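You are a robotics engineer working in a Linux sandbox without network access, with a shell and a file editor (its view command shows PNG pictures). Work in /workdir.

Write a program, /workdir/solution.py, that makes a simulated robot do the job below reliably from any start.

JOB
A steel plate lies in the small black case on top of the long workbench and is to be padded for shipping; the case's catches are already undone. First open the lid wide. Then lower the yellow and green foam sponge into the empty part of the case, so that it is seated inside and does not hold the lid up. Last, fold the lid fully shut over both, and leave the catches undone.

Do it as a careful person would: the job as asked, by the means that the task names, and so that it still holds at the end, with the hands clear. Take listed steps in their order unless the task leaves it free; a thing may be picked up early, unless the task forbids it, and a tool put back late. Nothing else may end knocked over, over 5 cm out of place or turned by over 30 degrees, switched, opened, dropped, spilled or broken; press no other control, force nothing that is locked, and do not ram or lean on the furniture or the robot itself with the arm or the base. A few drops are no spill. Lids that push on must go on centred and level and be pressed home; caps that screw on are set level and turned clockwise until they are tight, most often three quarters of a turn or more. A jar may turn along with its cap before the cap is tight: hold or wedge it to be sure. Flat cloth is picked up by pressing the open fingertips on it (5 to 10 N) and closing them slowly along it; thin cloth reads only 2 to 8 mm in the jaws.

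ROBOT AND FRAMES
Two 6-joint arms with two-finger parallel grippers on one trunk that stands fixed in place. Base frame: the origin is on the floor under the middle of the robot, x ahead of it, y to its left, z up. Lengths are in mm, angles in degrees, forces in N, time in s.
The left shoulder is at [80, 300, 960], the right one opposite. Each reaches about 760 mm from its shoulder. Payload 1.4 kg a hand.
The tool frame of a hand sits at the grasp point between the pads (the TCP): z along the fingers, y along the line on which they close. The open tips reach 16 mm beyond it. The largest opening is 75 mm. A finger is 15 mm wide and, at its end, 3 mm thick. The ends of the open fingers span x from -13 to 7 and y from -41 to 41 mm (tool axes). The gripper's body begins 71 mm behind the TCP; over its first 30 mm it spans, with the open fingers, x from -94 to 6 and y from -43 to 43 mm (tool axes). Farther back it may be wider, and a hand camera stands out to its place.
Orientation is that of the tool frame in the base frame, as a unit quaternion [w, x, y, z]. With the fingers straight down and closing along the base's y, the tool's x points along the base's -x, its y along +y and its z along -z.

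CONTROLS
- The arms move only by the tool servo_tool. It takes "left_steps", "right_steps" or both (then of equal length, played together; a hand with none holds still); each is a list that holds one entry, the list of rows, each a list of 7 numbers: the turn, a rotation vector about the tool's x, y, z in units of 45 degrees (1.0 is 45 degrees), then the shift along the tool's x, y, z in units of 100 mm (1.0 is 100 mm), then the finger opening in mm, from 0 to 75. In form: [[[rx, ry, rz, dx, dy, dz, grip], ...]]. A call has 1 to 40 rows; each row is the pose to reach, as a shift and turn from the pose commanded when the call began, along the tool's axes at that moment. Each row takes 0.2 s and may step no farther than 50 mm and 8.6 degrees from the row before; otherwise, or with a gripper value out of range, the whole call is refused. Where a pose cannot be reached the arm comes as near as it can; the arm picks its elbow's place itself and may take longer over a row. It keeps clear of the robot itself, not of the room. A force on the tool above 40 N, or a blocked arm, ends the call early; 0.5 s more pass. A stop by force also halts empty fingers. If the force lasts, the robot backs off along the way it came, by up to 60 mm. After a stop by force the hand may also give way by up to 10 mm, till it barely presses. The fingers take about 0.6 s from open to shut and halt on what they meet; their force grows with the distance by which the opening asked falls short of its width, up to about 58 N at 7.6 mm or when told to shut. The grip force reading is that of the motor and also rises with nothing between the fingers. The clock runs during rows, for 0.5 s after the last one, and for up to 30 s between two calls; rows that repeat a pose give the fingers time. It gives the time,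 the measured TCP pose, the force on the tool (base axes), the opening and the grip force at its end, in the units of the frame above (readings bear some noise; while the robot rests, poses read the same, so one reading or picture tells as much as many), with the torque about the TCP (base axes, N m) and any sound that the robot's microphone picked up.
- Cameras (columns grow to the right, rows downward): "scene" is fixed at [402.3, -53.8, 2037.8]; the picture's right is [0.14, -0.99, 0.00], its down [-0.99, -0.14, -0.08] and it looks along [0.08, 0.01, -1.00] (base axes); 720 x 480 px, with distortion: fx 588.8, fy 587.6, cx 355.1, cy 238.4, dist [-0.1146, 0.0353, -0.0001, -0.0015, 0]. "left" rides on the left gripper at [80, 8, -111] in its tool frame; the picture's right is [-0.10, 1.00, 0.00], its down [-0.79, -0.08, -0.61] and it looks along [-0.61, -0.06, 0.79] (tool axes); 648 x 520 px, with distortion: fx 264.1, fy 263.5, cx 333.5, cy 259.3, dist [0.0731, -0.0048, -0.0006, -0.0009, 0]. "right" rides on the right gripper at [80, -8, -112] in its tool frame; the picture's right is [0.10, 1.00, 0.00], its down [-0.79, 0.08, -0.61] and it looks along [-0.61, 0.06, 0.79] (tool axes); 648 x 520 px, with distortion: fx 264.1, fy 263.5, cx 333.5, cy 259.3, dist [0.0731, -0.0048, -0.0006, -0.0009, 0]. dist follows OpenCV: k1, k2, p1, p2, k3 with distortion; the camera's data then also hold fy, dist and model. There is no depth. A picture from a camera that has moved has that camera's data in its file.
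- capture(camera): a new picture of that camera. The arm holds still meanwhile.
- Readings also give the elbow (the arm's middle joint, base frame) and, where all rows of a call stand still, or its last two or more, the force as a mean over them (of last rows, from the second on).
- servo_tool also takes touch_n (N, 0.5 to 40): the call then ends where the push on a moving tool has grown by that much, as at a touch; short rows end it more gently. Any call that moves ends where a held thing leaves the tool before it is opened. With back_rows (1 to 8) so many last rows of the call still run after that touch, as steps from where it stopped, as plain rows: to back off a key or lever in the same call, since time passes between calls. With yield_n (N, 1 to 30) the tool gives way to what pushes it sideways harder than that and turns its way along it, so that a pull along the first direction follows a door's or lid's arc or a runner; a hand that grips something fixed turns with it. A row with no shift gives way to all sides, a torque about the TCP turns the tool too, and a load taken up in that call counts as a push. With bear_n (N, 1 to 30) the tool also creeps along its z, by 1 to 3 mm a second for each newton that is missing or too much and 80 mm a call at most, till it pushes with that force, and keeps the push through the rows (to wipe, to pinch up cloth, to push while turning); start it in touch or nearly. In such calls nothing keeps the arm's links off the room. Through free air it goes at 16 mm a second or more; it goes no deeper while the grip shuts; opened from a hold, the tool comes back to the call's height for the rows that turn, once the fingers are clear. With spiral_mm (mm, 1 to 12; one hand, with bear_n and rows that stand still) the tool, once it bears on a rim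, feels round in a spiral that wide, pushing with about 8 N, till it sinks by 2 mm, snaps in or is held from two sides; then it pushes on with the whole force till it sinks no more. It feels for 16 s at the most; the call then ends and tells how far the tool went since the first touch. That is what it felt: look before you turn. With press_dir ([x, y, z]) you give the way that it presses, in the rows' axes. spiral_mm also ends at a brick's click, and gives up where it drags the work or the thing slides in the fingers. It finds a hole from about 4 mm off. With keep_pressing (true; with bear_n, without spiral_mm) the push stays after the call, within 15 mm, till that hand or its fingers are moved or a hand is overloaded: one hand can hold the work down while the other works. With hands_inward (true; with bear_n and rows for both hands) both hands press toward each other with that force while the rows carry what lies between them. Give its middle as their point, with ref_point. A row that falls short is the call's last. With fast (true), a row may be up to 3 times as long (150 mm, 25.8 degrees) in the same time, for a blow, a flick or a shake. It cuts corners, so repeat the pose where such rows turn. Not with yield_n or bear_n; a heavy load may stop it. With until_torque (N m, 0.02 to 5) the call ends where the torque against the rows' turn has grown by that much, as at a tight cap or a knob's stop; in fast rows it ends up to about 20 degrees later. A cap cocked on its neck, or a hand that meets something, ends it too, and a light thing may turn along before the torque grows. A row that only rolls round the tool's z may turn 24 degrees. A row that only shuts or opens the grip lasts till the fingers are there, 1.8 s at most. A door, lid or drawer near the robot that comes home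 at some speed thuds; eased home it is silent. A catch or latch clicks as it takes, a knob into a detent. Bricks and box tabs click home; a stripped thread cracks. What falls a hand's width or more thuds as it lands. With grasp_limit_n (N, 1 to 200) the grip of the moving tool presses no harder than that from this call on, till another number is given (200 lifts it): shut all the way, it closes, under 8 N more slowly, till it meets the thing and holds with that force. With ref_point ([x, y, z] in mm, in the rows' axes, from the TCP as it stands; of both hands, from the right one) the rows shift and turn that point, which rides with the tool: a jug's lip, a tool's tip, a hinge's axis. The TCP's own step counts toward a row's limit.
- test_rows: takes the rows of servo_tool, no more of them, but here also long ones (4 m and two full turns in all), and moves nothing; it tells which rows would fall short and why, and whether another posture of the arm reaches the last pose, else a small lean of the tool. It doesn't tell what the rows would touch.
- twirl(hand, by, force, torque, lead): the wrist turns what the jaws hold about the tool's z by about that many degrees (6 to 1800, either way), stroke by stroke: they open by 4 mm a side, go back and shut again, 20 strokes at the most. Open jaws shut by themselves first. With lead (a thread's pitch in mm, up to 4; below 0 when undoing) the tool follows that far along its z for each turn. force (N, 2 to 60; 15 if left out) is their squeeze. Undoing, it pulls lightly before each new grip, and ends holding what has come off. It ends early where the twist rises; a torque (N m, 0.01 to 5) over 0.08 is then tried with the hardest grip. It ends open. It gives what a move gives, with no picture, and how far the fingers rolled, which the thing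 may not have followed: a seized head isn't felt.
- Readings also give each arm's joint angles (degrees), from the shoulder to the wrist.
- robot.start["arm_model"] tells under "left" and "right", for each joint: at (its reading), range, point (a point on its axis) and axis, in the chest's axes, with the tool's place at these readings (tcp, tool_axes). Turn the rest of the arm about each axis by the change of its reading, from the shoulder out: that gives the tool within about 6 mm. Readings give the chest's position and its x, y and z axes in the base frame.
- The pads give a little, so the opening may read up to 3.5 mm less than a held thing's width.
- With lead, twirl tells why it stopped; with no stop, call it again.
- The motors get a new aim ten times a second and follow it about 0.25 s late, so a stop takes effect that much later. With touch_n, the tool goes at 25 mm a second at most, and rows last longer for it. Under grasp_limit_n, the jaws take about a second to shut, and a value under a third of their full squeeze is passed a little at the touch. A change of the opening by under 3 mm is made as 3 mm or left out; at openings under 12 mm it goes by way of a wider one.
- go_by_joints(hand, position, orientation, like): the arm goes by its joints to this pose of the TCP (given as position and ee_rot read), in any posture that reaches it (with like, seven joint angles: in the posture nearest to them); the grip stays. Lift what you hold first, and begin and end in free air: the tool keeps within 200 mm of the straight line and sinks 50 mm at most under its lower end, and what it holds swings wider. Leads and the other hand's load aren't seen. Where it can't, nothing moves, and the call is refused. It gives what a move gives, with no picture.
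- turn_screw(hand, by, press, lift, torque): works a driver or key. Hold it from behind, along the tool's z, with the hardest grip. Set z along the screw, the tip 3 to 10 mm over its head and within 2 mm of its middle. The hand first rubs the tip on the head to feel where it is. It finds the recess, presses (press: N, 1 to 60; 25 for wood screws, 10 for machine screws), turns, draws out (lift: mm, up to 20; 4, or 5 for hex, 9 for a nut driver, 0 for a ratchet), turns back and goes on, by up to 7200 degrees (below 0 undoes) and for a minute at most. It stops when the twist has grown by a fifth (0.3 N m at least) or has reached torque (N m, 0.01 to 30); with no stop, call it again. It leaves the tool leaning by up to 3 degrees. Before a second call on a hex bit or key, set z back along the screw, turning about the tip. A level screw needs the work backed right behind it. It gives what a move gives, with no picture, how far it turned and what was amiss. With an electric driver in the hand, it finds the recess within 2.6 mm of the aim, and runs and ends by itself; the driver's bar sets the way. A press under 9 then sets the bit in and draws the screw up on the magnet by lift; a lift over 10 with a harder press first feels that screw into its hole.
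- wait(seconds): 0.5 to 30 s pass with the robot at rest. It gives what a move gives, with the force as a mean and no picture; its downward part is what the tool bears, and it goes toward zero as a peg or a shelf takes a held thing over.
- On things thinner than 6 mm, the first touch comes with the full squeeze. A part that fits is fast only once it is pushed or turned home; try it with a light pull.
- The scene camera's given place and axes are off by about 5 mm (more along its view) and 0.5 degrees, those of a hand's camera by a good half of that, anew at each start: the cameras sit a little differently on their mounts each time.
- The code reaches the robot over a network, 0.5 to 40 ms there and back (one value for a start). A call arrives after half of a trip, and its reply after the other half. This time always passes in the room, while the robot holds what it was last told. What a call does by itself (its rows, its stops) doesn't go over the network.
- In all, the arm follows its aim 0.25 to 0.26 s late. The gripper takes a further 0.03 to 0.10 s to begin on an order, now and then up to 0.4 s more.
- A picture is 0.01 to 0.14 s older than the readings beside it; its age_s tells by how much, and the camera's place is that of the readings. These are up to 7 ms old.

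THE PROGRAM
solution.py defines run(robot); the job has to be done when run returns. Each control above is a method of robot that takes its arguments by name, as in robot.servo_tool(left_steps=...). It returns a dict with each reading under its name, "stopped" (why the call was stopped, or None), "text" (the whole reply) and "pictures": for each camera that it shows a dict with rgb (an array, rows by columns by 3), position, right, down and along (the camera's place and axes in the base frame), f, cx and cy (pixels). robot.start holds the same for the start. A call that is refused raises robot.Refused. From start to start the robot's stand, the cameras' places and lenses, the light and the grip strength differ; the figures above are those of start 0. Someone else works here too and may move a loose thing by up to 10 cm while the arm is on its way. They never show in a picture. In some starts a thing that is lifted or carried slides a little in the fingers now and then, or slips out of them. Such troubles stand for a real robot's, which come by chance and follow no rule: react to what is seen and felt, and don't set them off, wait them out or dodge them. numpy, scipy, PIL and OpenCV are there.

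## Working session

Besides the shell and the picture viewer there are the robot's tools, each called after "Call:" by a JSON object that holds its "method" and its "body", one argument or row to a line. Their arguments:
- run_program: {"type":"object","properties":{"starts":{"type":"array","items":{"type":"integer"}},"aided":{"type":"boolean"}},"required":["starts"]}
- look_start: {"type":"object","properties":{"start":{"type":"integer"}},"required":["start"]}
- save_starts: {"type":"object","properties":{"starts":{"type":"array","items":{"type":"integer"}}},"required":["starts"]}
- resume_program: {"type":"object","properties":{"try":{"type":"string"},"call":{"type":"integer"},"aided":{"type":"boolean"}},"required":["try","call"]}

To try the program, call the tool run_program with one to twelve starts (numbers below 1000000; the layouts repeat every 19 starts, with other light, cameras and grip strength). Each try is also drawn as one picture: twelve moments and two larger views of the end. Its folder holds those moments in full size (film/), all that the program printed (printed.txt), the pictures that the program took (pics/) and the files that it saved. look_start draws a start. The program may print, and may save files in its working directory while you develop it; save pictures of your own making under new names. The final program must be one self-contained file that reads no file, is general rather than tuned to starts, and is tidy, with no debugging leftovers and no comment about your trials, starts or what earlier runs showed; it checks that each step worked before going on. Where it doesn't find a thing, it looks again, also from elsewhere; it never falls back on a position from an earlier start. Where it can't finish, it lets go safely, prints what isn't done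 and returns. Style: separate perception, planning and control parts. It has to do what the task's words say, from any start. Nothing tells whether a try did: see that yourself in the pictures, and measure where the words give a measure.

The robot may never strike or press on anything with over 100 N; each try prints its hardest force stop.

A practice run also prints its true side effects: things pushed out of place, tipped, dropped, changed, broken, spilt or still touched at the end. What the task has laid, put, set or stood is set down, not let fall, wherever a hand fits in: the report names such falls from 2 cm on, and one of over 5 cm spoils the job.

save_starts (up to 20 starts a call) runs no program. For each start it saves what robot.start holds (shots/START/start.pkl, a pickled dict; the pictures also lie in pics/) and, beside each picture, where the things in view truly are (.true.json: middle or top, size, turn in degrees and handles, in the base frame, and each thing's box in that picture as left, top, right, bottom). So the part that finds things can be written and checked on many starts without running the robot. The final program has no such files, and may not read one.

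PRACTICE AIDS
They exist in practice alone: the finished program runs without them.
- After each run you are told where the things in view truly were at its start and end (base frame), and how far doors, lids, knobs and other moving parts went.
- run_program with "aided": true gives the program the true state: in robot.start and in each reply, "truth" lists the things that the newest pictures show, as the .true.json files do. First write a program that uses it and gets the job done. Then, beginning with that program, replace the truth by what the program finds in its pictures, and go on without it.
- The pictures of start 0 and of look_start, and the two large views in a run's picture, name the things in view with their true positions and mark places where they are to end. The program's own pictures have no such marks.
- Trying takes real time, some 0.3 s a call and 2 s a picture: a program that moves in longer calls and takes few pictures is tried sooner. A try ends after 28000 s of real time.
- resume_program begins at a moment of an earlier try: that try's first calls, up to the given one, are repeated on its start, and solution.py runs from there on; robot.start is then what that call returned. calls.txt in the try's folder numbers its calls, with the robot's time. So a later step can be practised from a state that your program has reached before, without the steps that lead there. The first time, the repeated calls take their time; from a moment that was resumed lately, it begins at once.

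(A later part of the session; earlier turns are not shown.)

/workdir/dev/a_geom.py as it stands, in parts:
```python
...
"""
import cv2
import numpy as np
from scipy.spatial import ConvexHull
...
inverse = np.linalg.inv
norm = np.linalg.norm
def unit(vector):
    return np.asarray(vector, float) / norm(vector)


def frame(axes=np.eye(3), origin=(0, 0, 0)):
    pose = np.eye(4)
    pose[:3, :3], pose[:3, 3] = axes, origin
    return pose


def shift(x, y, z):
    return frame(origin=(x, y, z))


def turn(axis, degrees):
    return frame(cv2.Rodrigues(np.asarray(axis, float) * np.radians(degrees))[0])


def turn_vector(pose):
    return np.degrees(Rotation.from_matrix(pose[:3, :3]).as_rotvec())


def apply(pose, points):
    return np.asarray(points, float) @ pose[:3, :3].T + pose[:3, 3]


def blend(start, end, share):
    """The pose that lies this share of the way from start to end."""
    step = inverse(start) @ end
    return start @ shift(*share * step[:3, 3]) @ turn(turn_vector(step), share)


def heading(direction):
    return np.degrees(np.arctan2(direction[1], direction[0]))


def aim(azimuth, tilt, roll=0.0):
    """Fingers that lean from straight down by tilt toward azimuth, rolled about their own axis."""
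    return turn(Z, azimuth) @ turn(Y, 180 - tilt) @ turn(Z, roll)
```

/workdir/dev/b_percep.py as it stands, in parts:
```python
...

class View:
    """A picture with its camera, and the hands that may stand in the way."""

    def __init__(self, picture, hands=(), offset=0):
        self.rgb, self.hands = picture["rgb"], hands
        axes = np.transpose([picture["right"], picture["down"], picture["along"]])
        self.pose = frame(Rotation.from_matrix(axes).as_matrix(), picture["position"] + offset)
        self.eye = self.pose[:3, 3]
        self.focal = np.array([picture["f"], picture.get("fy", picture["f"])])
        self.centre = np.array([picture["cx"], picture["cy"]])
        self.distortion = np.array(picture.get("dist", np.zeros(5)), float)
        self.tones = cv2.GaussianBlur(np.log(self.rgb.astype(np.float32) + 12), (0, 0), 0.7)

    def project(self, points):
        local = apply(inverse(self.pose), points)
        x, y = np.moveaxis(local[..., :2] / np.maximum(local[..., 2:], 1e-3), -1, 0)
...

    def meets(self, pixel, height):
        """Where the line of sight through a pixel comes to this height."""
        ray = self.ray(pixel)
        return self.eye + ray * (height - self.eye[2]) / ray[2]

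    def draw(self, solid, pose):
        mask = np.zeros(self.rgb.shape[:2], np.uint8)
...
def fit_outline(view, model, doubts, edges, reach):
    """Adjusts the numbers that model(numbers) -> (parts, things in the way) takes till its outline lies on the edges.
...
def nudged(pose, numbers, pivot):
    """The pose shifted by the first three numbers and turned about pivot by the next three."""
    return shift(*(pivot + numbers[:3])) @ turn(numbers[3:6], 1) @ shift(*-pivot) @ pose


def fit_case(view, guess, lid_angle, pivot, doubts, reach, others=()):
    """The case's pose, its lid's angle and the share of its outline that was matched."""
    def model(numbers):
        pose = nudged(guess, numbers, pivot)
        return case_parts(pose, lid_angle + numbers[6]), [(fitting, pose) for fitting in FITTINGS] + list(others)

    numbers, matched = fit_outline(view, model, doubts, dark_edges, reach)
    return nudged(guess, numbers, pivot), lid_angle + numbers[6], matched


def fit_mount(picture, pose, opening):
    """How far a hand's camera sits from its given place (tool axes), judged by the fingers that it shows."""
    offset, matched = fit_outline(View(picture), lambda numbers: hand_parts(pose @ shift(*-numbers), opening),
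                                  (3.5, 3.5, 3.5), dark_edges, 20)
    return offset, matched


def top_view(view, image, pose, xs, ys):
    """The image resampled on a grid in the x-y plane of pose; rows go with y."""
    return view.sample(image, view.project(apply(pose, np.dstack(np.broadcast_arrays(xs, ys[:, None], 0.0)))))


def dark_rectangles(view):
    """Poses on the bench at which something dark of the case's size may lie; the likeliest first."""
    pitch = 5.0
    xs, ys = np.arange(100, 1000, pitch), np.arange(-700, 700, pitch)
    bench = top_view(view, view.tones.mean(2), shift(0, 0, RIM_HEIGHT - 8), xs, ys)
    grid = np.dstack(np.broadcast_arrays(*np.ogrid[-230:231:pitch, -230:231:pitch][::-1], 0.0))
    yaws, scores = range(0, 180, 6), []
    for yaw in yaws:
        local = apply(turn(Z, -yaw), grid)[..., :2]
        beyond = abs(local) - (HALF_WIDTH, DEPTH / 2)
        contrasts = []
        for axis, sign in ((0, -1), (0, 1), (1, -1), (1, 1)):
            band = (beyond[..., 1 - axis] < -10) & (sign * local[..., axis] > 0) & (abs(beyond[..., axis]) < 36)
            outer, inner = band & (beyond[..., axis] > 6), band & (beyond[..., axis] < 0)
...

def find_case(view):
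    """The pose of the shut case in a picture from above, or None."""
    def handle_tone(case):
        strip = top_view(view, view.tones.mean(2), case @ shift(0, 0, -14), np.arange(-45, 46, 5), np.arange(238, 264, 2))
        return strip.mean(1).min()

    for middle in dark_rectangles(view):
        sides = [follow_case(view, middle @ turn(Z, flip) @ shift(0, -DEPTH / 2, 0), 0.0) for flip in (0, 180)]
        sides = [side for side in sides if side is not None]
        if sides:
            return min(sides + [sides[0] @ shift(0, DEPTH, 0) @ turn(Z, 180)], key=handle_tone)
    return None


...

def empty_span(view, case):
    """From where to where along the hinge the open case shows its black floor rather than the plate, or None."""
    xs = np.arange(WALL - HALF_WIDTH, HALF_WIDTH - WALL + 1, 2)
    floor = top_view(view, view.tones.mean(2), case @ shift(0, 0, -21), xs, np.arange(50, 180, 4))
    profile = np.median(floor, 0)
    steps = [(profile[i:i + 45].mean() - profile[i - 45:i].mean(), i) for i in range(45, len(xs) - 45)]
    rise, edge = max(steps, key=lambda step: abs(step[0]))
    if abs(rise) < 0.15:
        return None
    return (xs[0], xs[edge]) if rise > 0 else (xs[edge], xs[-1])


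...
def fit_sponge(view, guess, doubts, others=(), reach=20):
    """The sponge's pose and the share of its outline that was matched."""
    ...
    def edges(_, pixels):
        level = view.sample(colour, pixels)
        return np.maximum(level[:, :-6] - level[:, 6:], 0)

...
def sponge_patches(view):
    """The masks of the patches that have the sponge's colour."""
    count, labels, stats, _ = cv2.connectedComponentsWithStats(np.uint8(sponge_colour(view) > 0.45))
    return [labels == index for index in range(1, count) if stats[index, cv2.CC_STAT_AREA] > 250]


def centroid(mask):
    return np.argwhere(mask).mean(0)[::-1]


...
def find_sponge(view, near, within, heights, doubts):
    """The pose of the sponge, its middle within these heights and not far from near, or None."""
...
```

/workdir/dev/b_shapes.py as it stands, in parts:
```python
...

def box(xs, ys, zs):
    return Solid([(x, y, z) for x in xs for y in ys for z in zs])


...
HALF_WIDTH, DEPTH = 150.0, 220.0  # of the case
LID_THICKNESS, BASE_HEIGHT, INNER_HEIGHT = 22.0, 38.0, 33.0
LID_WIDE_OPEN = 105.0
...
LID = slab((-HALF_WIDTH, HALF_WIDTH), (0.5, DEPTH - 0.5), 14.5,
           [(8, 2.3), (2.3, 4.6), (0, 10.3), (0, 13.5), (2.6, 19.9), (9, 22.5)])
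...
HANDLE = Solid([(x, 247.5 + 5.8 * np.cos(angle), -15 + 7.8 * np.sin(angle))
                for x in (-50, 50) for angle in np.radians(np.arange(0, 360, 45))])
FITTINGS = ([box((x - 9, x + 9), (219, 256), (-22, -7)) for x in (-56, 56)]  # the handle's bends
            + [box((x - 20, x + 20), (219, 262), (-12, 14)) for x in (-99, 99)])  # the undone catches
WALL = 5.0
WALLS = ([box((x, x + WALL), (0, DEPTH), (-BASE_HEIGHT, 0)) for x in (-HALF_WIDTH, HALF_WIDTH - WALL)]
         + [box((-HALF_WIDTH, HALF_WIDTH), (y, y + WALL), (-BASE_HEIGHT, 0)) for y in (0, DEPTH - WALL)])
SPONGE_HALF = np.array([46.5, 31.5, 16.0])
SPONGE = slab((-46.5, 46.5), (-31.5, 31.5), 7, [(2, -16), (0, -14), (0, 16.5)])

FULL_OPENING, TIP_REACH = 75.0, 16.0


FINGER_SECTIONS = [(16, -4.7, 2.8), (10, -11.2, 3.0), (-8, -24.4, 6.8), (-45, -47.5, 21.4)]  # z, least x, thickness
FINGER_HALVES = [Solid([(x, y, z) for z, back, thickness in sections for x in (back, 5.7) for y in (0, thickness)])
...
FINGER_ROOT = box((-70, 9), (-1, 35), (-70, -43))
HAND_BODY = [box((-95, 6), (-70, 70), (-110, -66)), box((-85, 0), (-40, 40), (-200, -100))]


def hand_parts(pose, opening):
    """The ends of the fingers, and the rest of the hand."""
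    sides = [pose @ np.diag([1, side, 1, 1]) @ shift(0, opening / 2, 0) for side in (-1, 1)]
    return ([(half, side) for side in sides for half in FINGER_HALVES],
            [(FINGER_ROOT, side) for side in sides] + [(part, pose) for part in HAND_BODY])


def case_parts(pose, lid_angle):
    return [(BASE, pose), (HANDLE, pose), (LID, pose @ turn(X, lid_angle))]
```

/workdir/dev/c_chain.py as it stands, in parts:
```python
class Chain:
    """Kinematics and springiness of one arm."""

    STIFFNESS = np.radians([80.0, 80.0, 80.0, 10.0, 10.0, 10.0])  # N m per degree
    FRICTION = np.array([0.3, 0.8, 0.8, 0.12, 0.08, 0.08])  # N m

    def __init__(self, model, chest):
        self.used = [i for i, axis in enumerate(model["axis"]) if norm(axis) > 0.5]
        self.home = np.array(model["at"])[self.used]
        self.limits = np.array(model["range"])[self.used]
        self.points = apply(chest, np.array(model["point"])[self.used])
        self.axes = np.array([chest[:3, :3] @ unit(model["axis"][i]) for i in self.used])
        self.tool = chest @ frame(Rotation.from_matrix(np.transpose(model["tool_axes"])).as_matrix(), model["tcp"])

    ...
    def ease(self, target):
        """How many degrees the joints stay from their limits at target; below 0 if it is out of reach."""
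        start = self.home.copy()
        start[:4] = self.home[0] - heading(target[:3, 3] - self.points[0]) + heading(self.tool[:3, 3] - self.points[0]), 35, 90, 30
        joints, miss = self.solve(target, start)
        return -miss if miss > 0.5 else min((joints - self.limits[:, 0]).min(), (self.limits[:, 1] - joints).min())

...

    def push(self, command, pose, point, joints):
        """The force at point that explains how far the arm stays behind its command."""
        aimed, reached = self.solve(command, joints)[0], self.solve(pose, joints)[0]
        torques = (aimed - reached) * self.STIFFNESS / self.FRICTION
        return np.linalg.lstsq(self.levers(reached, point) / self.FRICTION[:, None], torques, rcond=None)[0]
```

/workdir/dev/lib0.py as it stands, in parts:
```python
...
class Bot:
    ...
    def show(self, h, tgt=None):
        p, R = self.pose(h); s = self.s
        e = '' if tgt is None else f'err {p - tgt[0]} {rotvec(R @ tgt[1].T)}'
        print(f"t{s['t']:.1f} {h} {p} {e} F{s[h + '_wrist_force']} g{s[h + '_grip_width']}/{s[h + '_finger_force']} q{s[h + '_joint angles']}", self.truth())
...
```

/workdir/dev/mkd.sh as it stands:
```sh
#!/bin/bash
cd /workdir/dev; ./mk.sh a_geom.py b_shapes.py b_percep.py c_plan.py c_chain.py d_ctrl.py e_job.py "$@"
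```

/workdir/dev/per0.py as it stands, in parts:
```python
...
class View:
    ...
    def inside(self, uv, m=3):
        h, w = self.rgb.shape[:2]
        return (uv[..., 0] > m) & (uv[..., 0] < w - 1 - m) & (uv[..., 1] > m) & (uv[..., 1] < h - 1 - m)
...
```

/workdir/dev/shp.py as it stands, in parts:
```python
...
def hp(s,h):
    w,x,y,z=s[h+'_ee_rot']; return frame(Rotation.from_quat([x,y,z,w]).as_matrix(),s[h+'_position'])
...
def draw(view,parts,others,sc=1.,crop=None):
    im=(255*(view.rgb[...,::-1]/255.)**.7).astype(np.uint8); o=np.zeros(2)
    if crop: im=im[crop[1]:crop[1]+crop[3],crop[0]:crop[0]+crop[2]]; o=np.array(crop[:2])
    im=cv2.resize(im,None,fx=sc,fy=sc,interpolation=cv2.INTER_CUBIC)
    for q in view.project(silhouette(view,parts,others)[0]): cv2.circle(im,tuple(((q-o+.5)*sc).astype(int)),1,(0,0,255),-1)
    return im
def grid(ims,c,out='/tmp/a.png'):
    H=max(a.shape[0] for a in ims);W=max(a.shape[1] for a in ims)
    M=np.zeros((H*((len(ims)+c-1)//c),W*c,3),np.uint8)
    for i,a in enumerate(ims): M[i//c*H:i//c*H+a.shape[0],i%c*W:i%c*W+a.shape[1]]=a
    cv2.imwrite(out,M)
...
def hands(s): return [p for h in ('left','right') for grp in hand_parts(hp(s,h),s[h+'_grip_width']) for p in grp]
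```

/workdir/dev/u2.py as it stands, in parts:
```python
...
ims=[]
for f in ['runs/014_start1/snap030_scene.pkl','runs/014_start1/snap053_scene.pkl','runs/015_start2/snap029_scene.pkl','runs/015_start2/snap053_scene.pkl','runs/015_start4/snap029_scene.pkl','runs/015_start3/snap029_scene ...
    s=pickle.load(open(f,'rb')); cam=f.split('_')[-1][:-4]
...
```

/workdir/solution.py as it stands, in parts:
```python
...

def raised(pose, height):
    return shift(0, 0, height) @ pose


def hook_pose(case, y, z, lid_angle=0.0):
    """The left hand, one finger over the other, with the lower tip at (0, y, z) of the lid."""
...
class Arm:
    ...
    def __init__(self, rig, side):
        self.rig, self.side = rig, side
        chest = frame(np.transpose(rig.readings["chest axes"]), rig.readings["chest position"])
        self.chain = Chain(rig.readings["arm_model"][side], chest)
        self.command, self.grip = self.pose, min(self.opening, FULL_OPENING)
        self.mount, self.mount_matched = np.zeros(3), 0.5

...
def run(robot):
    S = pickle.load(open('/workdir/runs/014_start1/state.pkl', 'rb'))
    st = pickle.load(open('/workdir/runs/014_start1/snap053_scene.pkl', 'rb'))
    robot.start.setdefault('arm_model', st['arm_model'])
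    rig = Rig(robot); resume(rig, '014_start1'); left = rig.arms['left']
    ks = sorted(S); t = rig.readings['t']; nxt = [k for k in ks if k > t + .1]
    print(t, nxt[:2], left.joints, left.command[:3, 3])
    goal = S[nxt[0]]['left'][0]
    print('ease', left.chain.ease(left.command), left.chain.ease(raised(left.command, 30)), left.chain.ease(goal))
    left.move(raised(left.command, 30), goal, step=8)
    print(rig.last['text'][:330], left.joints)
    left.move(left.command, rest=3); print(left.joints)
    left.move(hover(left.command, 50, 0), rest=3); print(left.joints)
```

```bash
cd /workdir; cat > dev/u7.py <<'E'
exec(open('/workdir/dev/shp.py').read())
import sys
ims=[]
for f in sys.argv[1:]:
    s=pickle.load(open(f,'rb')); cam=f.split('_')[-1][:-4]
    s0=pickle.load(open(f.rsplit('/',1)[0]+'/snap004_right.pkl','rb'))
    off=hp(s,cam)[:3,:3]@fit_mount(s0['pictures'][cam],hp(s0,cam),s0[cam+'_grip_width'])[0]
    v=View(s['pictures'][cam],hands(s),off)
    T=s['truth']; T=T['things'] if isinstance(T,dict) else T
    lid=[t for t in T if t['name']=='small socket case lid'][0]
    C=shift(*lid['pivot'])@turn(Z,heading(lid['axis'])); piv=hp(s,cam)[:3,3]
    fits=[]
    for o in np.vstack([np.zeros(3), np.eye(3), -np.eye(3)])*10:
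        c,a,m=fit_case(v,shift(*o)@C,lid['now'],piv,(18,18,12,4,4,4,.01),40); fits.append(fit_case(v,c,a,piv,(5,5,5,1.5,1.5,1.5,5),8))
    c,a,m=max(fits,key=lambda f:f[2]); print(f,lid['now'],[(round(f[1],1),round(f[2],2)) for f in fits],apply(inverse(c),piv))
    ims.append(draw(v,case_parts(c,a),[(x,c) for x in FITTINGS],1.5,(250,0,350,330)))
grid(ims,3)
E
python3 dev/u7.py runs/015_start2/snap0{61,66,72}_right.pkl runs/014_start1/snap0{59,64,71}_right.pkl | sed 's/np.float64//g'
```

```text
runs/015_start2/snap061_right.pkl 13.8 [((14.4), (0.98)), ((14.4), (0.97)), ((14.4), (0.97)), ((13.9), (0.61)), ((14.4), (0.97)), ((14.3), (0.98)), ((14.4), (0.98))] [-139.29  182.41   63.83]
runs/015_start2/snap066_right.pkl 7.1 [((7.2), (0.98)), ((7.1), (0.98)), ((7.1), (0.98)), ((7.1), (0.98)), ((7.1), (0.98)), ((7.1), (0.98)), ((7.2), (0.98))] [-158.73  194.41   43.31]
runs/015_start2/snap072_right.pkl -0.0 [((-0.0), (0.96)), ((-0.0), (0.96)), ((0.0), (0.96)), ((-0.1), (0.92)), ((-0.0), (0.94)), ((-0.1), (0.96)), ((0.0), (0.96))] [-220.1   193.69   52.18]
runs/014_start1/snap059_right.pkl 11.0 [((10.8), (0.97)), ((11.4), (0.97)), ((10.9), (0.97)), ((11.4), (0.97)), ((11.4), (0.96)), ((11.4), (0.96)), ((10.8), (0.99))] [-124.86  169.09   47.41]
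runs/014_start1/snap064_right.pkl 5.1 [((5.1), (0.97)), ((5.1), (0.97)), ((5.2), (0.97)), ((5.1), (0.97)), ((5.1), (0.97)), ((5.1), (0.97)), ((5.1), (0.97))] [-149.79  173.42   33.02]
runs/014_start1/snap071_right.pkl -0.0 [((0.1), (0.9)), ((0.1), (0.92)), ((0.2), (0.91)), ((-0.0), (0.95)), ((0.1), (0.94)), ((0.0), (0.92)), ((0.2), (0.94))] [-213.68  176.89   48.61]
```

View /tmp/a.png

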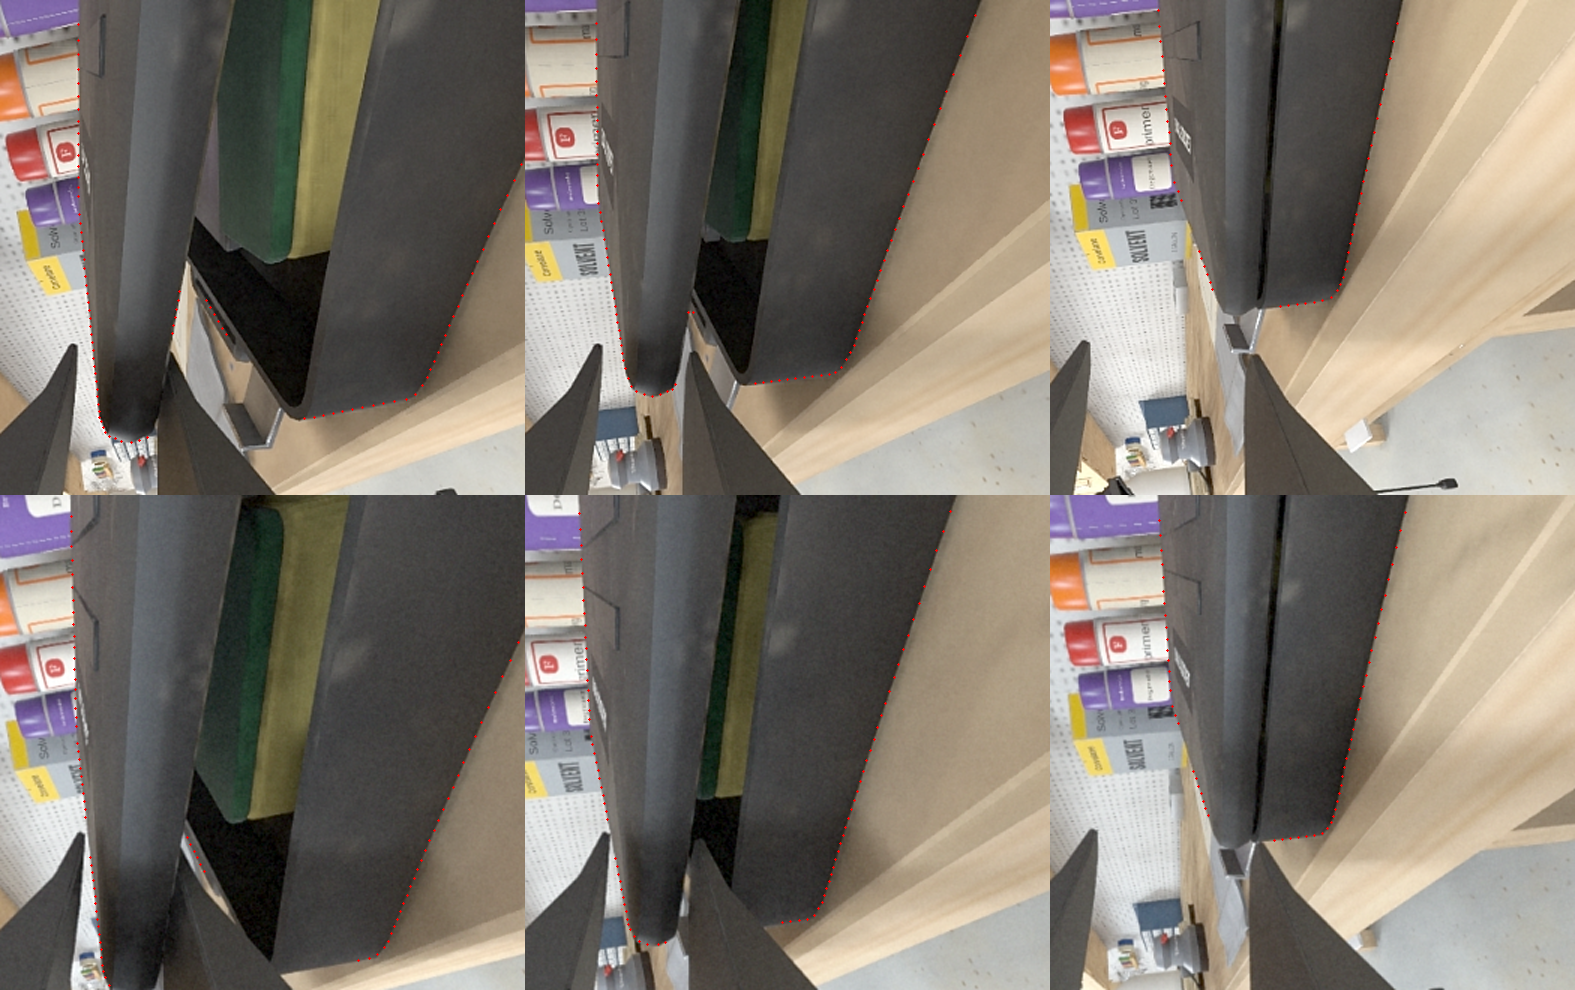

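```bash
cd /workdir/dev; mkdir -p v1; cp [a-e]_*.py z_dbg.py v1/; python3 - <<'E'
p='a_geom.py'; s=open(p).read()
s=s.replace('import cv2\n','from collections import namedtuple\nfrom itertools import product\n\nimport cv2\n')
s=s.replace('''def heading(direction):''','''def raised(pose, height):
    return shift(0, 0, height) @ pose


def heading(direction):''')
open(p,'w').write(s)

p='b_shapes.py'; s=open(p).read()
s=s.replace('''

def box(xs, ys, zs):''','''
    def gap(self, pose, points):
        """About how far the nearest of the points stays off this body; below 0 if one is inside."""
        return (apply(inverse(pose), points) @ self.planes[:, :3].T + self.planes[:, 3]).max(1).min()

    def wires(self):
        """Points along the edges."""
        return np.linspace(self.corners[self.edges[:, 2]], self.corners[self.edges[:, 3]], 6).reshape(-1, 3)


def box(xs, ys, zs):''',1)
s=s.replace('''WALL = 5.0
''','''WALL, PLATE_THICKNESS = 5.0, 12.0
''')
s=s.replace('''TIP_REACH = 75.0, 16.0


FINGER''','''TIP_REACH = 75.0, 16.0
FINGER''')
s=s.replace('''(-200, -100))]
''','''(-200, -100))]
HAND_CAMERA = box((0, 95), (-10, 26), (-127, -96))
''')
open(p,'w').write(s)

p='b_percep.py'; s=open(p).read()
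s=s.replace('''

class View:
    """A picture with its camera, and the hands that may stand in the way."""

    def __init__(self, picture, hands=(), offset=0):
        self.rgb, self.hands = picture["rgb"], hands
''','''
Scene = namedtuple("Scene", "case is_open span sponge")  # span: the empty part of the case, along its hinge
CaseFit = namedtuple("CaseFit", "case lid_angle matched")


class View:
    """A picture with its camera, and the hands that may stand in the way."""

    def __init__(self, picture, hands=(), offset=0, fixed=True):
        self.rgb, self.hands = picture["rgb"], hands
        self.height_doubt, self.slant_doubt = (1.0, 0.01) if fixed else (20.0, 4.0)
''')
s=s.replace('''    def meets(self, pixel, height):
        """Where the line of sight through a pixel comes to this height."""
        ray = self.ray(pixel)
        return self.eye + ray * (height - self.eye[2]) / ray[2]

''','')
a=s.index('def fit_case'); b=s.index('def fit_mount')
s=s[:a]+'''def fit_case(view, guess, lid_angle, pivot, doubts, reach, others=()):
    """Fits the case; doubts are those of its shift, of its turn about pivot and of the lid's angle."""
    def model(numbers):
        pose = nudged(guess, numbers, pivot)
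        return case_parts(pose, lid_angle + numbers[6]), [(fitting, pose) for fitting in FITTINGS] + list(others)

    numbers, matched = fit_outline(view, model, doubts, dark_edges, reach)
    return CaseFit(nudged(guess, numbers, pivot), lid_angle + numbers[6], matched)


def first_good(fits):
    """The first fit of the case that matches well, else the best if that is passable, else None."""
    best = None
    for fit in fits:
        if fit.matched > 0.88:
            return fit
        if fit.matched > (best.matched if best else 0.65):
            best = fit
    return best


def track_case(view, guess, lid_angles, hand, lid_doubt, others=()):
    """The case as a hand's camera shows it from close by, with the lid near one of the given angles, or None."""
    def fits():
        fine = (5, 5, 5, 1.5, 1.5, 1.5, lid_doubt)
        for angle in lid_angles:
            yield fit_case(view, guess, angle, hand, fine, 16, others)
        for offset, angle in product(np.vstack([np.zeros(3), np.eye(3), -np.eye(3)]), lid_angles):
            rough = fit_case(view, shift(*16 * offset) @ guess, angle, hand, (18, 18, 12, 4, 4, 4, 0.01), 55, others)
            yield fit_case(view, rough.case, angle, hand, fine, 10, others)

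    return first_good(fits())


'''+s[b:]
a=s.index('def find_case'); b=s.index('def empty_span')
s=s[:a]+'''def fit_standing_case(view, guess, lid_angle):
    """Fits the case, standing level on the bench near guess, to a picture from above."""
    doubts = (15, 15, view.height_doubt, view.slant_doubt, view.slant_doubt, 5, 0.01)
    return fit_case(view, guess, lid_angle, apply(guess, (0, DEPTH / 2, 0)), doubts, 14)


def find_case(view):
    """The shut case in a picture from above, or None."""
    def handle_tone(case):
        strip = top_view(view, view.tones.mean(2), case @ shift(0, 0, -14), np.arange(-45, 46, 5), np.arange(238, 264, 2))
        return strip.mean(1).min()

    for middle in dark_rectangles(view):
        fit = first_good(fit_standing_case(view, middle @ turn(Z, flip) @ shift(0, -DEPTH / 2, 0), 0.0) for flip in (0, 180))
        if fit:
            return fit._replace(case=min(fit.case, fit.case @ shift(0, DEPTH, 0) @ turn(Z, 180), key=handle_tone))
    return None


def follow_case(view, last):
    """The case, shut or wide open, at or near where it was last seen, or None."""
    return first_good(max((fit_standing_case(view, shift(x, y, 0) @ last, angle) for angle in (0.0, LID_WIDE_OPEN)),
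                          key=lambda fit: fit.matched)
                      for x, y in sorted(product(range(-105, 106, 35), repeat=2), key=norm))


'''+s[b:]
s+='''

def read_scene(view, last_case):
    """What a picture from above shows of the job, or None if something is missing from it."""
    fit = (last_case is not None and follow_case(view, last_case)) or find_case(view)
    if not fit:
        return None
    if fit.lid_angle < LID_WIDE_OPEN / 2:
        return Scene(fit.case, False, None, None)
    height = fit.case[2, 3] - INNER_HEIGHT + SPONGE_HALF[2]
    sponge = find_sponge(view, apply(fit.case, (0, DEPTH, 0)), 450, height + view.height_doubt * np.array([-1, 1]),
                         (10, 10, view.height_doubt, view.slant_doubt, view.slant_doubt, 10))
    span = empty_span(view, fit.case)
    return None if sponge is None or span is None else Scene(fit.case, True, span, sponge)


def held_patch(view, sponge):
    """The pixel in the middle of the squeezed sponge that the hand holds at about this pose, or None."""
    drawn = view.draw(SPONGE, sponge)
    patches = [patch for patch in sponge_patches(view) if (patch & drawn).sum() > 0.1 * drawn.sum()]
    return centroid(np.any(patches, 0)) if patches else None
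'''
open(p,'w').write(s)
E
cat > c_plan.py <<'E'


# ======================================================================================
# Planning
# ======================================================================================

PARKED = {"left": shift(270, 400, 1015) @ aim(0, 15), "right": shift(270, -400, 1015) @ aim(0, 15)}
LOOKOUTS = {"left": shift(370, 260, 1190) @ aim(-30, 20), "right": shift(370, -260, 1190) @ aim(30, 20)}

HOOK_OPENING = 50.0
HOOK_TIP = np.array([0.0, HOOK_OPENING / 2, TIP_REACH])  # the leading edge of the lower fingertip
FORK_WIDE, FORK_NARROW, FORK_DEPTH, FORK_RADIUS = 58.0, 31.0, 35.0, 185.0
CARRY_HEIGHT, CARRY_PITCH = INNER_HEIGHT + 14, 8.0  # over the bed; raising the far end spares the arm's reach

Transfer = namedtuple("Transfer", "sponge grip bed")  # grip: the tool in the sponge's frame; bed: in the case's frame


def hook_pose(case, y, z, lid_angle=0.0):
    """The left hand, one finger over the other, with the lower tip at (0, y, z) of the lid."""
    return frame(case[:3, :3], apply(case @ turn(X, lid_angle), (0, y, z))) @ aim(-90, 55, -90) @ shift(*-HOOK_TIP)


def fork_pose(case, lid_angle, depth, z=LID_THICKNESS / 2 + 1):
    """The right hand with a finger on either face of the lid, the tips this deep in from its near side."""
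    tips = case @ turn(X, lid_angle) @ shift(depth - HALF_WIDTH, FORK_RADIUS, z)
    return tips @ aim(0, 84, -90) @ shift(0, 0, -TIP_REACH)


def fork_arc(case, start, end):
    return [fork_pose(case, angle, FORK_DEPTH) for angle in np.linspace(start, end, int(abs(end - start) / 2) + 2)[1:]]


def hover(grasp, back, up):
    return shift(*unit(grasp[:3, 2] * (1, 1, 0)) * -back + Z * up) @ grasp


def clearance(tool, scene):
    """How far the open left hand at this pose stays off the bench, the open case and the plate."""
    fingers, rest = hand_parts(tool, FULL_OPENING)
    points = np.vstack([apply(pose, part.wires()) for part, pose in fingers + rest + [(HAND_CAMERA, tool)]])
    filled = (scene.span[1], HALF_WIDTH) if sum(scene.span) < 0 else (-HALF_WIDTH, scene.span[0])
    plate = box(filled, (0, DEPTH), (-BASE_HEIGHT, PLATE_THICKNESS - INNER_HEIGHT))
    return min(points[:, 2].min() - scene.case[2, 3] + BASE_HEIGHT,
               LID.gap(scene.case @ turn(X, LID_WIDE_OPEN), points),
               *(solid.gap(scene.case, points) for solid in WALLS + FITTINGS + [HANDLE, plate]))


def plan_transfer(chain, scene):
    """The grip and the bed that leave the left arm the most room, in reach and in clearance."""
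    def comfort(tool):
        return min(chain.ease(raised(tool, 35)) / 45, clearance(tool, scene) / 10, 1)

    beds = [shift(np.mean(scene.span), 143, SPONGE_HALF[2] - INNER_HEIGHT) @ turn(Z, yaw) for yaw in (-82, -92, -72, -104)]
    sponge = scene.sponge
    if sponge[:3, 0] @ (sponge[:3, 3] - chain.points[0]) < 0:
        sponge = sponge @ turn(Z, 180)
    plans = []
    for tilt in (35, 40, 44, 48, 30, 25):
        grip = shift(-20, 0, 11.5) @ aim(0, tilt)
        at_bed, bed = max(((comfort(scene.case @ bed @ grip), bed) for bed in beds), key=lambda pair: pair[0])
        plans.append((min(at_bed, comfort(sponge @ grip)), Transfer(sponge, grip, bed)))
    room, transfer = max(plans, key=lambda plan: plan[0])
    return transfer if room > -0.5 else None


def is_seated(scene):
    """Whether the sponge's outline lies wholly over the empty part of the floor."""
    corners = apply(inverse(scene.case) @ scene.sponge, SPONGE.corners)[:, :2]
    return bool((corners > (scene.span[0] - 4, WALL - 4)).all() and (corners < (scene.span[1] + 4, DEPTH - WALL + 4)).all())
E
python3 - <<'E'
p='c_chain.py'; s=open(p).read()
s=s[:s.index('\n    def push(self')]
s=s.replace('    FRICTION = np.array([0.3, 0.8, 0.8, 0.12, 0.08, 0.08])  # N m\n','')
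open(p,'w').write(s)
E
cat > d_ctrl.py <<'E'


# ======================================================================================
# Control
# ======================================================================================


class Trouble(Exception):
    """A step did not work."""


def expect(condition, complaint):
    if not condition:
        raise Trouble(complaint)


class Rig:
    """The robot with its newest readings."""

    def __init__(self, robot):
        self.robot = robot
        self.readings = dict(robot.start)
        self.arms = {side: Arm(self, side) for side in ("left", "right")}

    def call(self, name, **arguments):
        try:
            reply = getattr(self.robot, name)(**arguments)
        except self.robot.Refused as refusal:
            raise Trouble(f"{name} was refused: {refusal}") from refusal
        self.readings.update(reply)
        return reply

    def view(self, camera):
        picture = self.call("capture", camera=camera)["pictures"][camera]
        hands = [part for arm in self.arms.values() for group in hand_parts(arm.pose, arm.opening) for part in group]
        if camera not in self.arms:
            return View(picture, hands)
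        return View(picture, hands, self.arms[camera].camera_offset(picture), fixed=False)


class Arm:
    """One arm. It keeps track of the pose last commanded, since rows are counted from there."""

    def __init__(self, rig, side):
        self.rig, self.side = rig, side
        chest = frame(np.transpose(rig.readings["chest axes"]), rig.readings["chest position"])
        self.chain = Chain(rig.readings["arm_model"][side], chest)
        self.command, self.grip = self.pose, min(self.opening, FULL_OPENING)
        self.mount, self.mount_matched = np.zeros(3), 0.5

    def reading(self, name):
        return self.rig.readings[f"{self.side}_{name}"]

    @property
    def pose(self):
        w, x, y, z = self.reading("ee_rot")
        return frame(Rotation.from_quat([x, y, z, w]).as_matrix(), self.reading("position"))

    @property
    def opening(self):
        return self.reading("grip_width")

    def camera_offset(self, picture):
        """What to add to the given place of this hand's camera; it is measured till a picture shows the fingers well."""
        if self.mount_matched < 0.88:
            mount, matched = fit_mount(picture, self.pose, self.opening)
            if matched > self.mount_matched:
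                self.mount, self.mount_matched = mount, matched
        return self.pose[:3, :3] @ self.mount

    def move(self, *waypoints, grip=None, step=25.0, swing=6.0, rest=0, **options):
        """Goes through the waypoints in rows of at most step mm and swing degrees, then rests for some rows."""
        poses, last = [], self.command
        for pose in waypoints:
            way = inverse(last) @ pose
            count = int(max(norm(way[:3, 3]) / step, norm(turn_vector(way)) / swing)) + 1
            poses += [blend(last, pose, (i + 1) / count) for i in range(count)]
            last = pose
        poses += [last] * rest
        self.grip = self.grip if grip is None else float(grip)
        for first in range(0, len(poses), 40):
            batch = poses[first:first + 40]
            ways = [inverse(self.command) @ pose for pose in batch]
            rows = [np.r_[turn_vector(way) / 45, way[:3, 3] / 100, self.grip].tolist() for way in ways]
            reply = self.rig.call("servo_tool", **{f"{self.side}_steps": [rows]}, **options)
            cut_short = reply["stopped"] or any("out of reach" in name for name in reply)
            self.command = self.pose if cut_short else batch[-1]
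            expect(not reply["stopped"], f"the {self.side} hand was stopped: {reply['stopped']}")
            expect(norm(self.command[:3, 3] - batch[-1][:3, 3]) < 20, f"the {self.side} hand can't reach its goal")

    def set_grip(self, opening, rest=1, **options):
        self.move(grip=opening, rest=rest, **options)

    def glide(self, target, step=6.0, within=2.0, tries=4):
        """Goes to a pose nearby and takes out what the soft joints leave of the way."""
        for share in [1.0] + [0.8] * (tries - 1):
            miss = target[:3, 3] - self.pose[:3, 3]
            if share < 1 and norm(miss) < within:
                break
            self.move(frame(target[:3, :3], self.command[:3, 3] + share * miss), step=step, rest=1)

    def pushing(self, pose, force, point):
        return self.chain.pushing(pose, force, point, np.array(self.reading("joint angles"))[self.chain.used])

    def park(self):
        """Backs out along the fingers and goes to its place beside the work, open."""
        parked = PARKED[self.side]
        if norm(self.command[:3, 3] - parked[:3, 3]) > 30:
            back = self.command @ shift(0, 0, -65)
            self.move(back, raised(back, max(0, parked[2, 3] - back[2, 3])), step=10)
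        self.move(parked, grip=FULL_OPENING)
E
cat > e_job.py <<'E'


# ======================================================================================
# The job
# ======================================================================================


class Job:
    """The steps of the job. Each hand's readings are off in their own way, so each goes by its own camera."""

    def __init__(self, robot):
        self.rig = Rig(robot)
        self.left, self.right = self.rig.arms["left"], self.rig.arms["right"]
        self.case = None
        self.lid_open = self.seated = self.done = False
        self.prisings = 0

    def advance(self):
        """Looks at how things stand and takes the step that is due."""
        scene = self.survey()
        self.case, self.lid_open = scene.case, scene.is_open
        if scene.is_open:
            self.seated = is_seated(scene)
            self.shut_lid() if self.seated else self.bed_sponge(scene)
        elif self.seated:
            self.confirm_shut()
        else:
            self.open_lid()

    def unfinished(self):
        return ", ".join(step for step, done in (("opening the lid", self.lid_open or self.seated),
                                                 ("seating the sponge", self.seated),
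                                                 ("shutting the lid", self.done)) if not done)

    # ---- Looking ----

    def prepare(self):
        for arm in (self.left, self.right):
            arm.camera_offset(self.rig.robot.start["pictures"][arm.side])
        self.clear_hands()
        for arm in (self.left, self.right):
            self.rig.view(arm.side)

    def survey(self):
        """The scene from the fixed camera or, failing that, from a hand held high."""
        scene = read_scene(self.rig.view("scene"), self.case)
        for arm in (self.left, self.right):
            if scene is None:
                self.clear_hands()
                arm.move(LOOKOUTS[arm.side])
                scene = read_scene(self.rig.view("scene"), self.case) or read_scene(self.rig.view(arm.side), self.case)
                arm.move(PARKED[arm.side])
        expect(scene, "the case, the plate or the sponge is not to be seen")
        return scene

    def sight_case(self, arm, guess, *lid_angles, lid_doubt=0.01, others=()):
        """The case and its lid's angle as this hand's camera shows them."""
        fit = track_case(self.rig.view(arm.side), guess, lid_angles, arm.pose[:3, 3], lid_doubt, others)
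        expect(fit, f"the {arm.side} hand doesn't see the case where it should be")
        return fit.case, fit.lid_angle

    def clear_hands(self):
        for arm in (self.left, self.right):
            try:
                arm.park()
            except Trouble as trouble:
                print(trouble)

    # ---- The lid ----

    def prise_lid(self):
        """Slides a left fingertip up the front wall till it catches the lid's edge, and lifts that a little."""
        left = self.left
        start = (-8, -14, -4)[self.prisings % 3]
        self.prisings += 1
        left.move(self.case @ shift(0, 285, 80) @ aim(-90, 45), grip=HOOK_OPENING)
        case, _ = self.sight_case(left, self.case, 0)
        left.move(hook_pose(case, 255, 70), hook_pose(case, 235, 25), step=15)
        case, _ = self.sight_case(left, case, 0)
        left.move(hook_pose(case, 229, start + 12), step=6)
        left.glide(hook_pose(case, 226, start))

        def pressed(y, z, angle, inward, upward):
            force = (case @ turn(X, angle))[:3, :3] @ (0, -inward, upward)
            return left.pushing(hook_pose(case, y, z, angle), force, HOOK_TIP)

        left.move(pressed(DEPTH, start, 0, 2, 0), pressed(DEPTH, start, 0, 4, 0), step=3)
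        left.move(*[pressed(DEPTH, z, 0, 4, 1.5) for z in np.arange(start, 8, 2)], step=3)
        left.move(*[pressed(DEPTH - 3, 0, angle, 4, 2) for angle in range(2, 16)], step=5)
        _, y, z = apply(inverse(case) @ left.pose, HOOK_TIP)
        return case, heading((y, z))

    def fork_lid(self, case, angle):
        """Slides the right hand's fingers over the side of the raised lid, loosely; returns the case and the lid's angle."""
        right = self.right
        for depth in (-12, FORK_DEPTH):
            case, angle = self.sight_case(right, case, angle, 0, lid_doubt=5)
            expect(angle > 10, "the lid is not raised")
            right.glide(fork_pose(case, angle, depth), within=3)
        right.set_grip(FORK_NARROW)
        return case, angle

    def swing_lid(self, case, start, ends):
        """Carries the forked lid along its arc, checking at each of the ends that it has come along."""
        right = self.right
        for end in ends:
            right.move(*fork_arc(case, start, end), step=10)
            fit = track_case(self.rig.view("right"), case, (end, 0, LID_WIDE_OPEN), right.pose[:3, 3], 5)
            if fit:
                expect(abs(fit.lid_angle - end) < 12, "the lid has left the fingers")
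                case = fit.case
            start = end
        return case

    def open_lid(self):
        left, right = self.left, self.right
        right.move(self.case @ shift(-250, 150, 110) @ aim(0, 80, -90), fork_pose(self.case, 15, -50), grip=FORK_WIDE)
        case, _ = self.sight_case(right, self.case, 0, lid_doubt=3)
        hooked_case, angle = self.prise_lid()
        case, angle = self.fork_lid(case, angle)
        left.move(hook_pose(hooked_case, 240, 50), hook_pose(hooked_case, 290, 80), step=10)
        left.move(PARKED["left"], grip=FULL_OPENING)
        case = self.swing_lid(case, angle, (50, 85))
        right.move(*fork_arc(case, 85, LID_WIDE_OPEN + 1), step=5)
        right.set_grip(FORK_WIDE)
        right.move(fork_pose(case, LID_WIDE_OPEN, -55), step=10)

    def shut_lid(self):
        right = self.right
        right.move(fork_pose(self.case, LID_WIDE_OPEN, -55), grip=FORK_WIDE)
        case, angle = self.fork_lid(self.case, LID_WIDE_OPEN)
        case = self.swing_lid(case, angle, (75, 45, 14))
        on_rim = FORK_NARROW / 2
        right.glide(fork_pose(case, 4, 16, on_rim), step=4, tries=1)
        right.glide(fork_pose(case, 0, 14, on_rim), step=2, tries=2)
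        right.move(shift(*case[:3, :3] @ (-24, 0, 0)) @ right.command, step=2)
        right.move(fork_pose(case, 10, -50), step=10, grip=FORK_WIDE)
        right.move(self.case @ shift(-250, 150, 110) @ aim(0, 80, -90), PARKED["right"])

    def confirm_shut(self):
        """Measures the gap under the lid from the side, and clears the hands."""
        right = self.right
        right.move(self.case @ shift(-250, 150, 110) @ aim(0, 80, -90), fork_pose(self.case, 12, -60), grip=FORK_WIDE)
        _, angle = self.sight_case(right, self.case, 0, 8, lid_doubt=4)
        self.seated = angle < 2.5
        expect(self.seated, "something holds the lid up")
        self.clear_hands()
        self.done = True

    # ---- The sponge ----

    def bed_sponge(self, scene):
        left = self.left
        transfer = self.reach_sponge(scene)
        left.set_grip(0, rest=5, grasp_limit_n=10)
        taken_from = left.command
        try:
            self.lay_sponge(transfer)
        except Trouble:
            if left.opening > 12:
                left.move(raised(left.command, 15), raised(taken_from, CARRY_HEIGHT + 15), taken_from, step=12)
            raise
        finally:
            left.set_grip(FULL_OPENING, rest=2)
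        left.move(hover(left.command, 15, 30), hover(left.command, 50, 60), step=8)
        left.move(hover(left.command, 100, 20), PARKED["left"])

    def reach_sponge(self, scene):
        """Sets the open left hand round the sponge, looking again on the way, since it may be moved meanwhile."""
        left = self.left
        for _ in range(3):
            transfer = plan_transfer(left.chain, scene)
            expect(transfer, "the sponge lies where the hand can't take it")
            left.move(hover(transfer.sponge @ transfer.grip, 60, 70), grip=FULL_OPENING)
            middle = transfer.sponge[:3, 3]
            sponge = find_sponge(self.rig.view("left"), middle, 160, middle[2] + np.array([-35, 50]), (15, 15, 15, 4, 4, 10))
            expect(sponge is not None, "the sponge is no longer where it was")
            if sponge[:3, 0] @ transfer.sponge[:3, 0] < 0:
                sponge = sponge @ turn(Z, 180)
            change = inverse(transfer.sponge) @ sponge
            if norm(change[:2, 3]) < 30 and norm(turn_vector(change)) < 15:
                break
            scene = scene._replace(sponge=sponge)
        for back, up, tries in ((15, 36, 1), (5, 22, 1), (0, 0, 4)):
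            left.glide(hover(sponge @ transfer.grip, back, up), tries=tries)
            sponge, matched = fit_sponge(self.rig.view("left"), sponge, (8, 8, 6, 2, 2, 4))
            expect(matched > 0.45, "the sponge has moved under the hand")
        return transfer._replace(sponge=sponge, grip=inverse(sponge) @ left.pose)

    def lay_sponge(self, transfer):
        """Carries the held sponge low over the front wall and lowers it onto its bed."""
        left = self.left
        held = inverse(transfer.grip)

        def sight_held():
            view = self.rig.view("left")
            pixel = held_patch(view, left.pose @ held)
            expect(pixel is not None and left.opening > 12, "the sponge is not in the hand")
            return view, left.pose[:3, :3].T @ view.ray(pixel) * norm((left.pose @ held)[:3, 3] - view.eye)

        def carrying(case, place, up, pitch=CARRY_PITCH, slid=np.zeros(3)):
            return case @ raised(place, up) @ turn(Y, -pitch) @ transfer.grip @ shift(*-slid)

        _, gripped = sight_held()
        outside = frame(transfer.bed[:3, :3], (-20, 335, transfer.bed[2, 3]))
        start = carrying(self.case, outside, CARRY_HEIGHT + 10)
        left.move(raised(left.command, max(25, start[2, 3] - left.command[2, 3])), step=8)
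        left.move(start, step=12, swing=4)
        view, seen = sight_held()
        case, _ = self.sight_case(left, self.case, LID_WIDE_OPEN, others=[(SPONGE, left.pose @ held)])
        left.glide(carrying(case, shift(0, -10, 0) @ outside, CARRY_HEIGHT, slid=seen - gripped), within=3)
        left.glide(carrying(case, shift(0, -160, 0) @ outside, CARRY_HEIGHT, slid=seen - gripped), step=10, tries=1)
        left.glide(carrying(case, transfer.bed, CARRY_HEIGHT, slid=seen - gripped), step=10, within=3)
        view, seen = sight_held()
        left.glide(carrying(case, transfer.bed, 20, CARRY_PITCH / 2, seen - gripped), step=6, tries=1)
        left.glide(carrying(case, transfer.bed, -5, 0, seen - gripped), step=4, tries=1)


def run(robot):
    job = Job(robot)
    job.prepare()
    for _ in range(14):
        try:
            job.advance()
        except Trouble as trouble:
            print(f"Starting the step over: {trouble}.")
            job.clear_hands()
        if job.done:
            return
    job.clear_hands()
    print(f"Not done: {job.unfinished()}.")
E
cat > z_dbg.py <<'E'


import pickle, builtins
np.set_printoptions(precision=1, suppress=True, linewidth=170)
_log = open('log.txt', 'w', buffering=1)
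def log(*a): builtins.print(*a, file=_log)
def print(*a): log('!!', *a); builtins.print(*a)
def _things(reply):
    t = reply.get('truth') or []
    return t.get('things', t) if isinstance(t, dict) else t
def _truth(reply):
    o = ''
    for x in _things(reply):
        if x['name'] == 'small socket case lid': o += f" lid={x['now']}"
        if x['name'] == 'small socket case' and 'centre' in x: o += f" case={x['centre']},{x['yaw']}"
        if x['name'] == 'sponge' and 'centre' in x:
            c = np.array(x['corners']); a = c[1] + c[2] - c[0] - c[3]; b = c[2] + c[3] - c[0] - c[1]
            o += f" sp={x['centre']},y{heading(a):.0f},p{np.degrees(np.arcsin(unit(a)[2])):.0f},r{np.degrees(np.arcsin(unit(b)[2])):.0f}"
    return o.replace('.0', '').replace(', ', ',')
def true_case(start):
    T = {x['name']: x for x in _things(start) if 'centre' in x}
    lid = T['small socket case lid']
    return shift(*lid['pivot']) @ turn(Z, heading(lid['axis'])), T
_call = Rig.call; _n = [0]; _state = {}
def call(self, name, **a):
    r = _call(self, name, **a); _n[0] += 1; self.last = r
    if r.get('stopped'): log('!! STOPPED', r['stopped'])
    for k in r:
        if 'reach' in k or k == 'heard': log('!!', f'#{_n[0]}', k, r[k])
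    if name == 'capture':
        pickle.dump(dict(self.readings), open(f'snap{_n[0]:03d}_{a["camera"]}.pkl', 'wb'))
    else:
        _state[round(self.readings['t'], 1)] = None
    return r
Rig.call = call
_move = Arm.move
def move(self, *w, **k):
    try: _move(self, *w, **k)
    finally:
        e = self.pose @ inverse(self.command)
        log(f"#{_n[0]} t{self.rig.readings['t']:.1f} {self.side[0]} {self.pose[:3, 3].round().astype(int)} e{(self.pose[:3, 3] - self.command[:3, 3]).round().astype(int)} {norm(turn_vector(e)):.1f} g{self.opening}/{self.reading('finger_force')} el{self.reading('joint angles')[3]:.0f}" + _truth(self.rig.last))
        _state[round(self.rig.readings['t'], 1)] = {a.side: (a.command, a.grip, a.mount, a.mount_matched) for a in self.rig.arms.values()}
        pickle.dump(_state, open('state.pkl', 'wb'))
Arm.move = move
def resume(rig, run):
    S = pickle.load(open(f'/workdir/runs/{run}/state.pkl', 'rb'))
    t = max(k for k in S if k <= rig.readings['t'] + .06 and S[k])
    for a in rig.arms.values(): a.command, a.grip, a.mount, a.mount_matched = S[t][a.side]
    _state.update({k: v for k, v in S.items() if k <= t})

def _wrap(name, show):
    f = globals()[name]
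    def g(*a, **k):
        r = f(*a, **k); log('   ', name, 'None' if r is None else show(r, *a)); return r
    globals()[name] = g
_wrap('fit_mount', lambda r, *a: f'{r[0]} {r[1]:.2f}')
_wrap('track_case', lambda r, v, G, ang, piv, *a: f'{apply(r[0] @ inverse(G), piv) - piv} {turn_vector(r[0] @ inverse(G))} ang {r[1]:.1f} m {r[2]:.2f} tcp {apply(inverse(r[0]), piv)}')
_wrap('follow_case', lambda r, *a: f'{r[0][:3, 3]} {heading(r[0][:3, 0]):.1f} ang {r[1]:.0f} m {r[2]:.2f}')
_wrap('find_case', lambda r, *a: f'{r[0][:3, 3]} {heading(r[0][:3, 0]):.1f} ang {r[1]:.0f} m {r[2]:.2f}')
_wrap('fit_sponge', lambda r, v, G, *a: f'{r[0][:3, 3]} d{r[0][:3, 3] - G[:3, 3]} rot {turn_vector(r[0])} m {r[1]:.2f}')
_wrap('empty_span', lambda r, *a: np.array(r))
_wrap('held_patch', lambda r, *a: r)
_wrap('is_seated', lambda r, s: f'{r} {apply(inverse(s.case), s.sponge[:3, 3])}')
_wrap('plan_transfer', lambda r, *a: f'grip {r.grip[:3, 3]} tilt {np.degrees(np.arccos(-r.grip[2, 2])):.0f} bed {r.bed[:3, 3]} {heading(r.bed[:3, 0]):.0f}')
E
./mkd.sh z_dbg.py; cd ..; cat > dev/u8.py <<'E'
src=open('/workdir/solution.py').read(); exec(src[:src.index('import pickle, builtins')])
exec(open('/workdir/dev/shp.py').read().split('\n',1)[1])
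for f in ['runs/014_start1/snap005_scene.pkl','runs/014_start1/snap030_scene.pkl','runs/014_start1/snap053_scene.pkl','runs/015_start2/snap029_scene.pkl','runs/015_start3/snap029_scene.pkl']:
    s=pickle.load(open(f,'rb')); v=View(s['pictures']['scene'],hands(s))
    s0=pickle.load(open(f.rsplit('/',1)[0]+'/snap005_scene.pkl','rb')); t=time.time()
    c=read_scene(View(s0['pictures']['scene'],hands(s0)),None).case; t1=time.time()
    sc=read_scene(v,c); t2=time.time(); print(sc.is_open,sc.span,round(t1-t,1),round(t2-t1,1))
    if sc.is_open:
        ch=Chain(s['arm_model']['left'],frame(np.transpose(s['chest axes']),s['chest position']))
        tr=plan_transfer(ch,sc); print(is_seated(sc),np.degrees(np.arccos(-tr.grip[2,2])),heading(tr.bed[:3,0]),round(time.time()-t2,1),[(round(ch.ease(raised(p@tr.grip,35))),round(clearance(p@tr.grip,sc))) for p in (tr.sponge,sc.case@tr.bed)])
E
python3 dev/u8.py
```

```text
False None 0.9 0.3
True (np.float64(-145.0), np.float64(9.0)) 1.6 1.2
False 48.0 -92.0 1.6 [(61, 17), (45, 10)]
True (np.float64(-145.0), np.float64(9.0)) 1.5 1.0
True 48.0 -92.0 0.8 [(30, 11), (45, 10)]
True (np.float64(-145.0), np.float64(9.0)) 0.8 0.5
False 40.000000000000014 -82.0 0.2 [(55, 16), (51, 17)]
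True (np.float64(-145.0), np.float64(9.0)) 0.7 1.4
False 44.0 -82.0 0.7 [(60, 16), (50, 10)]
```

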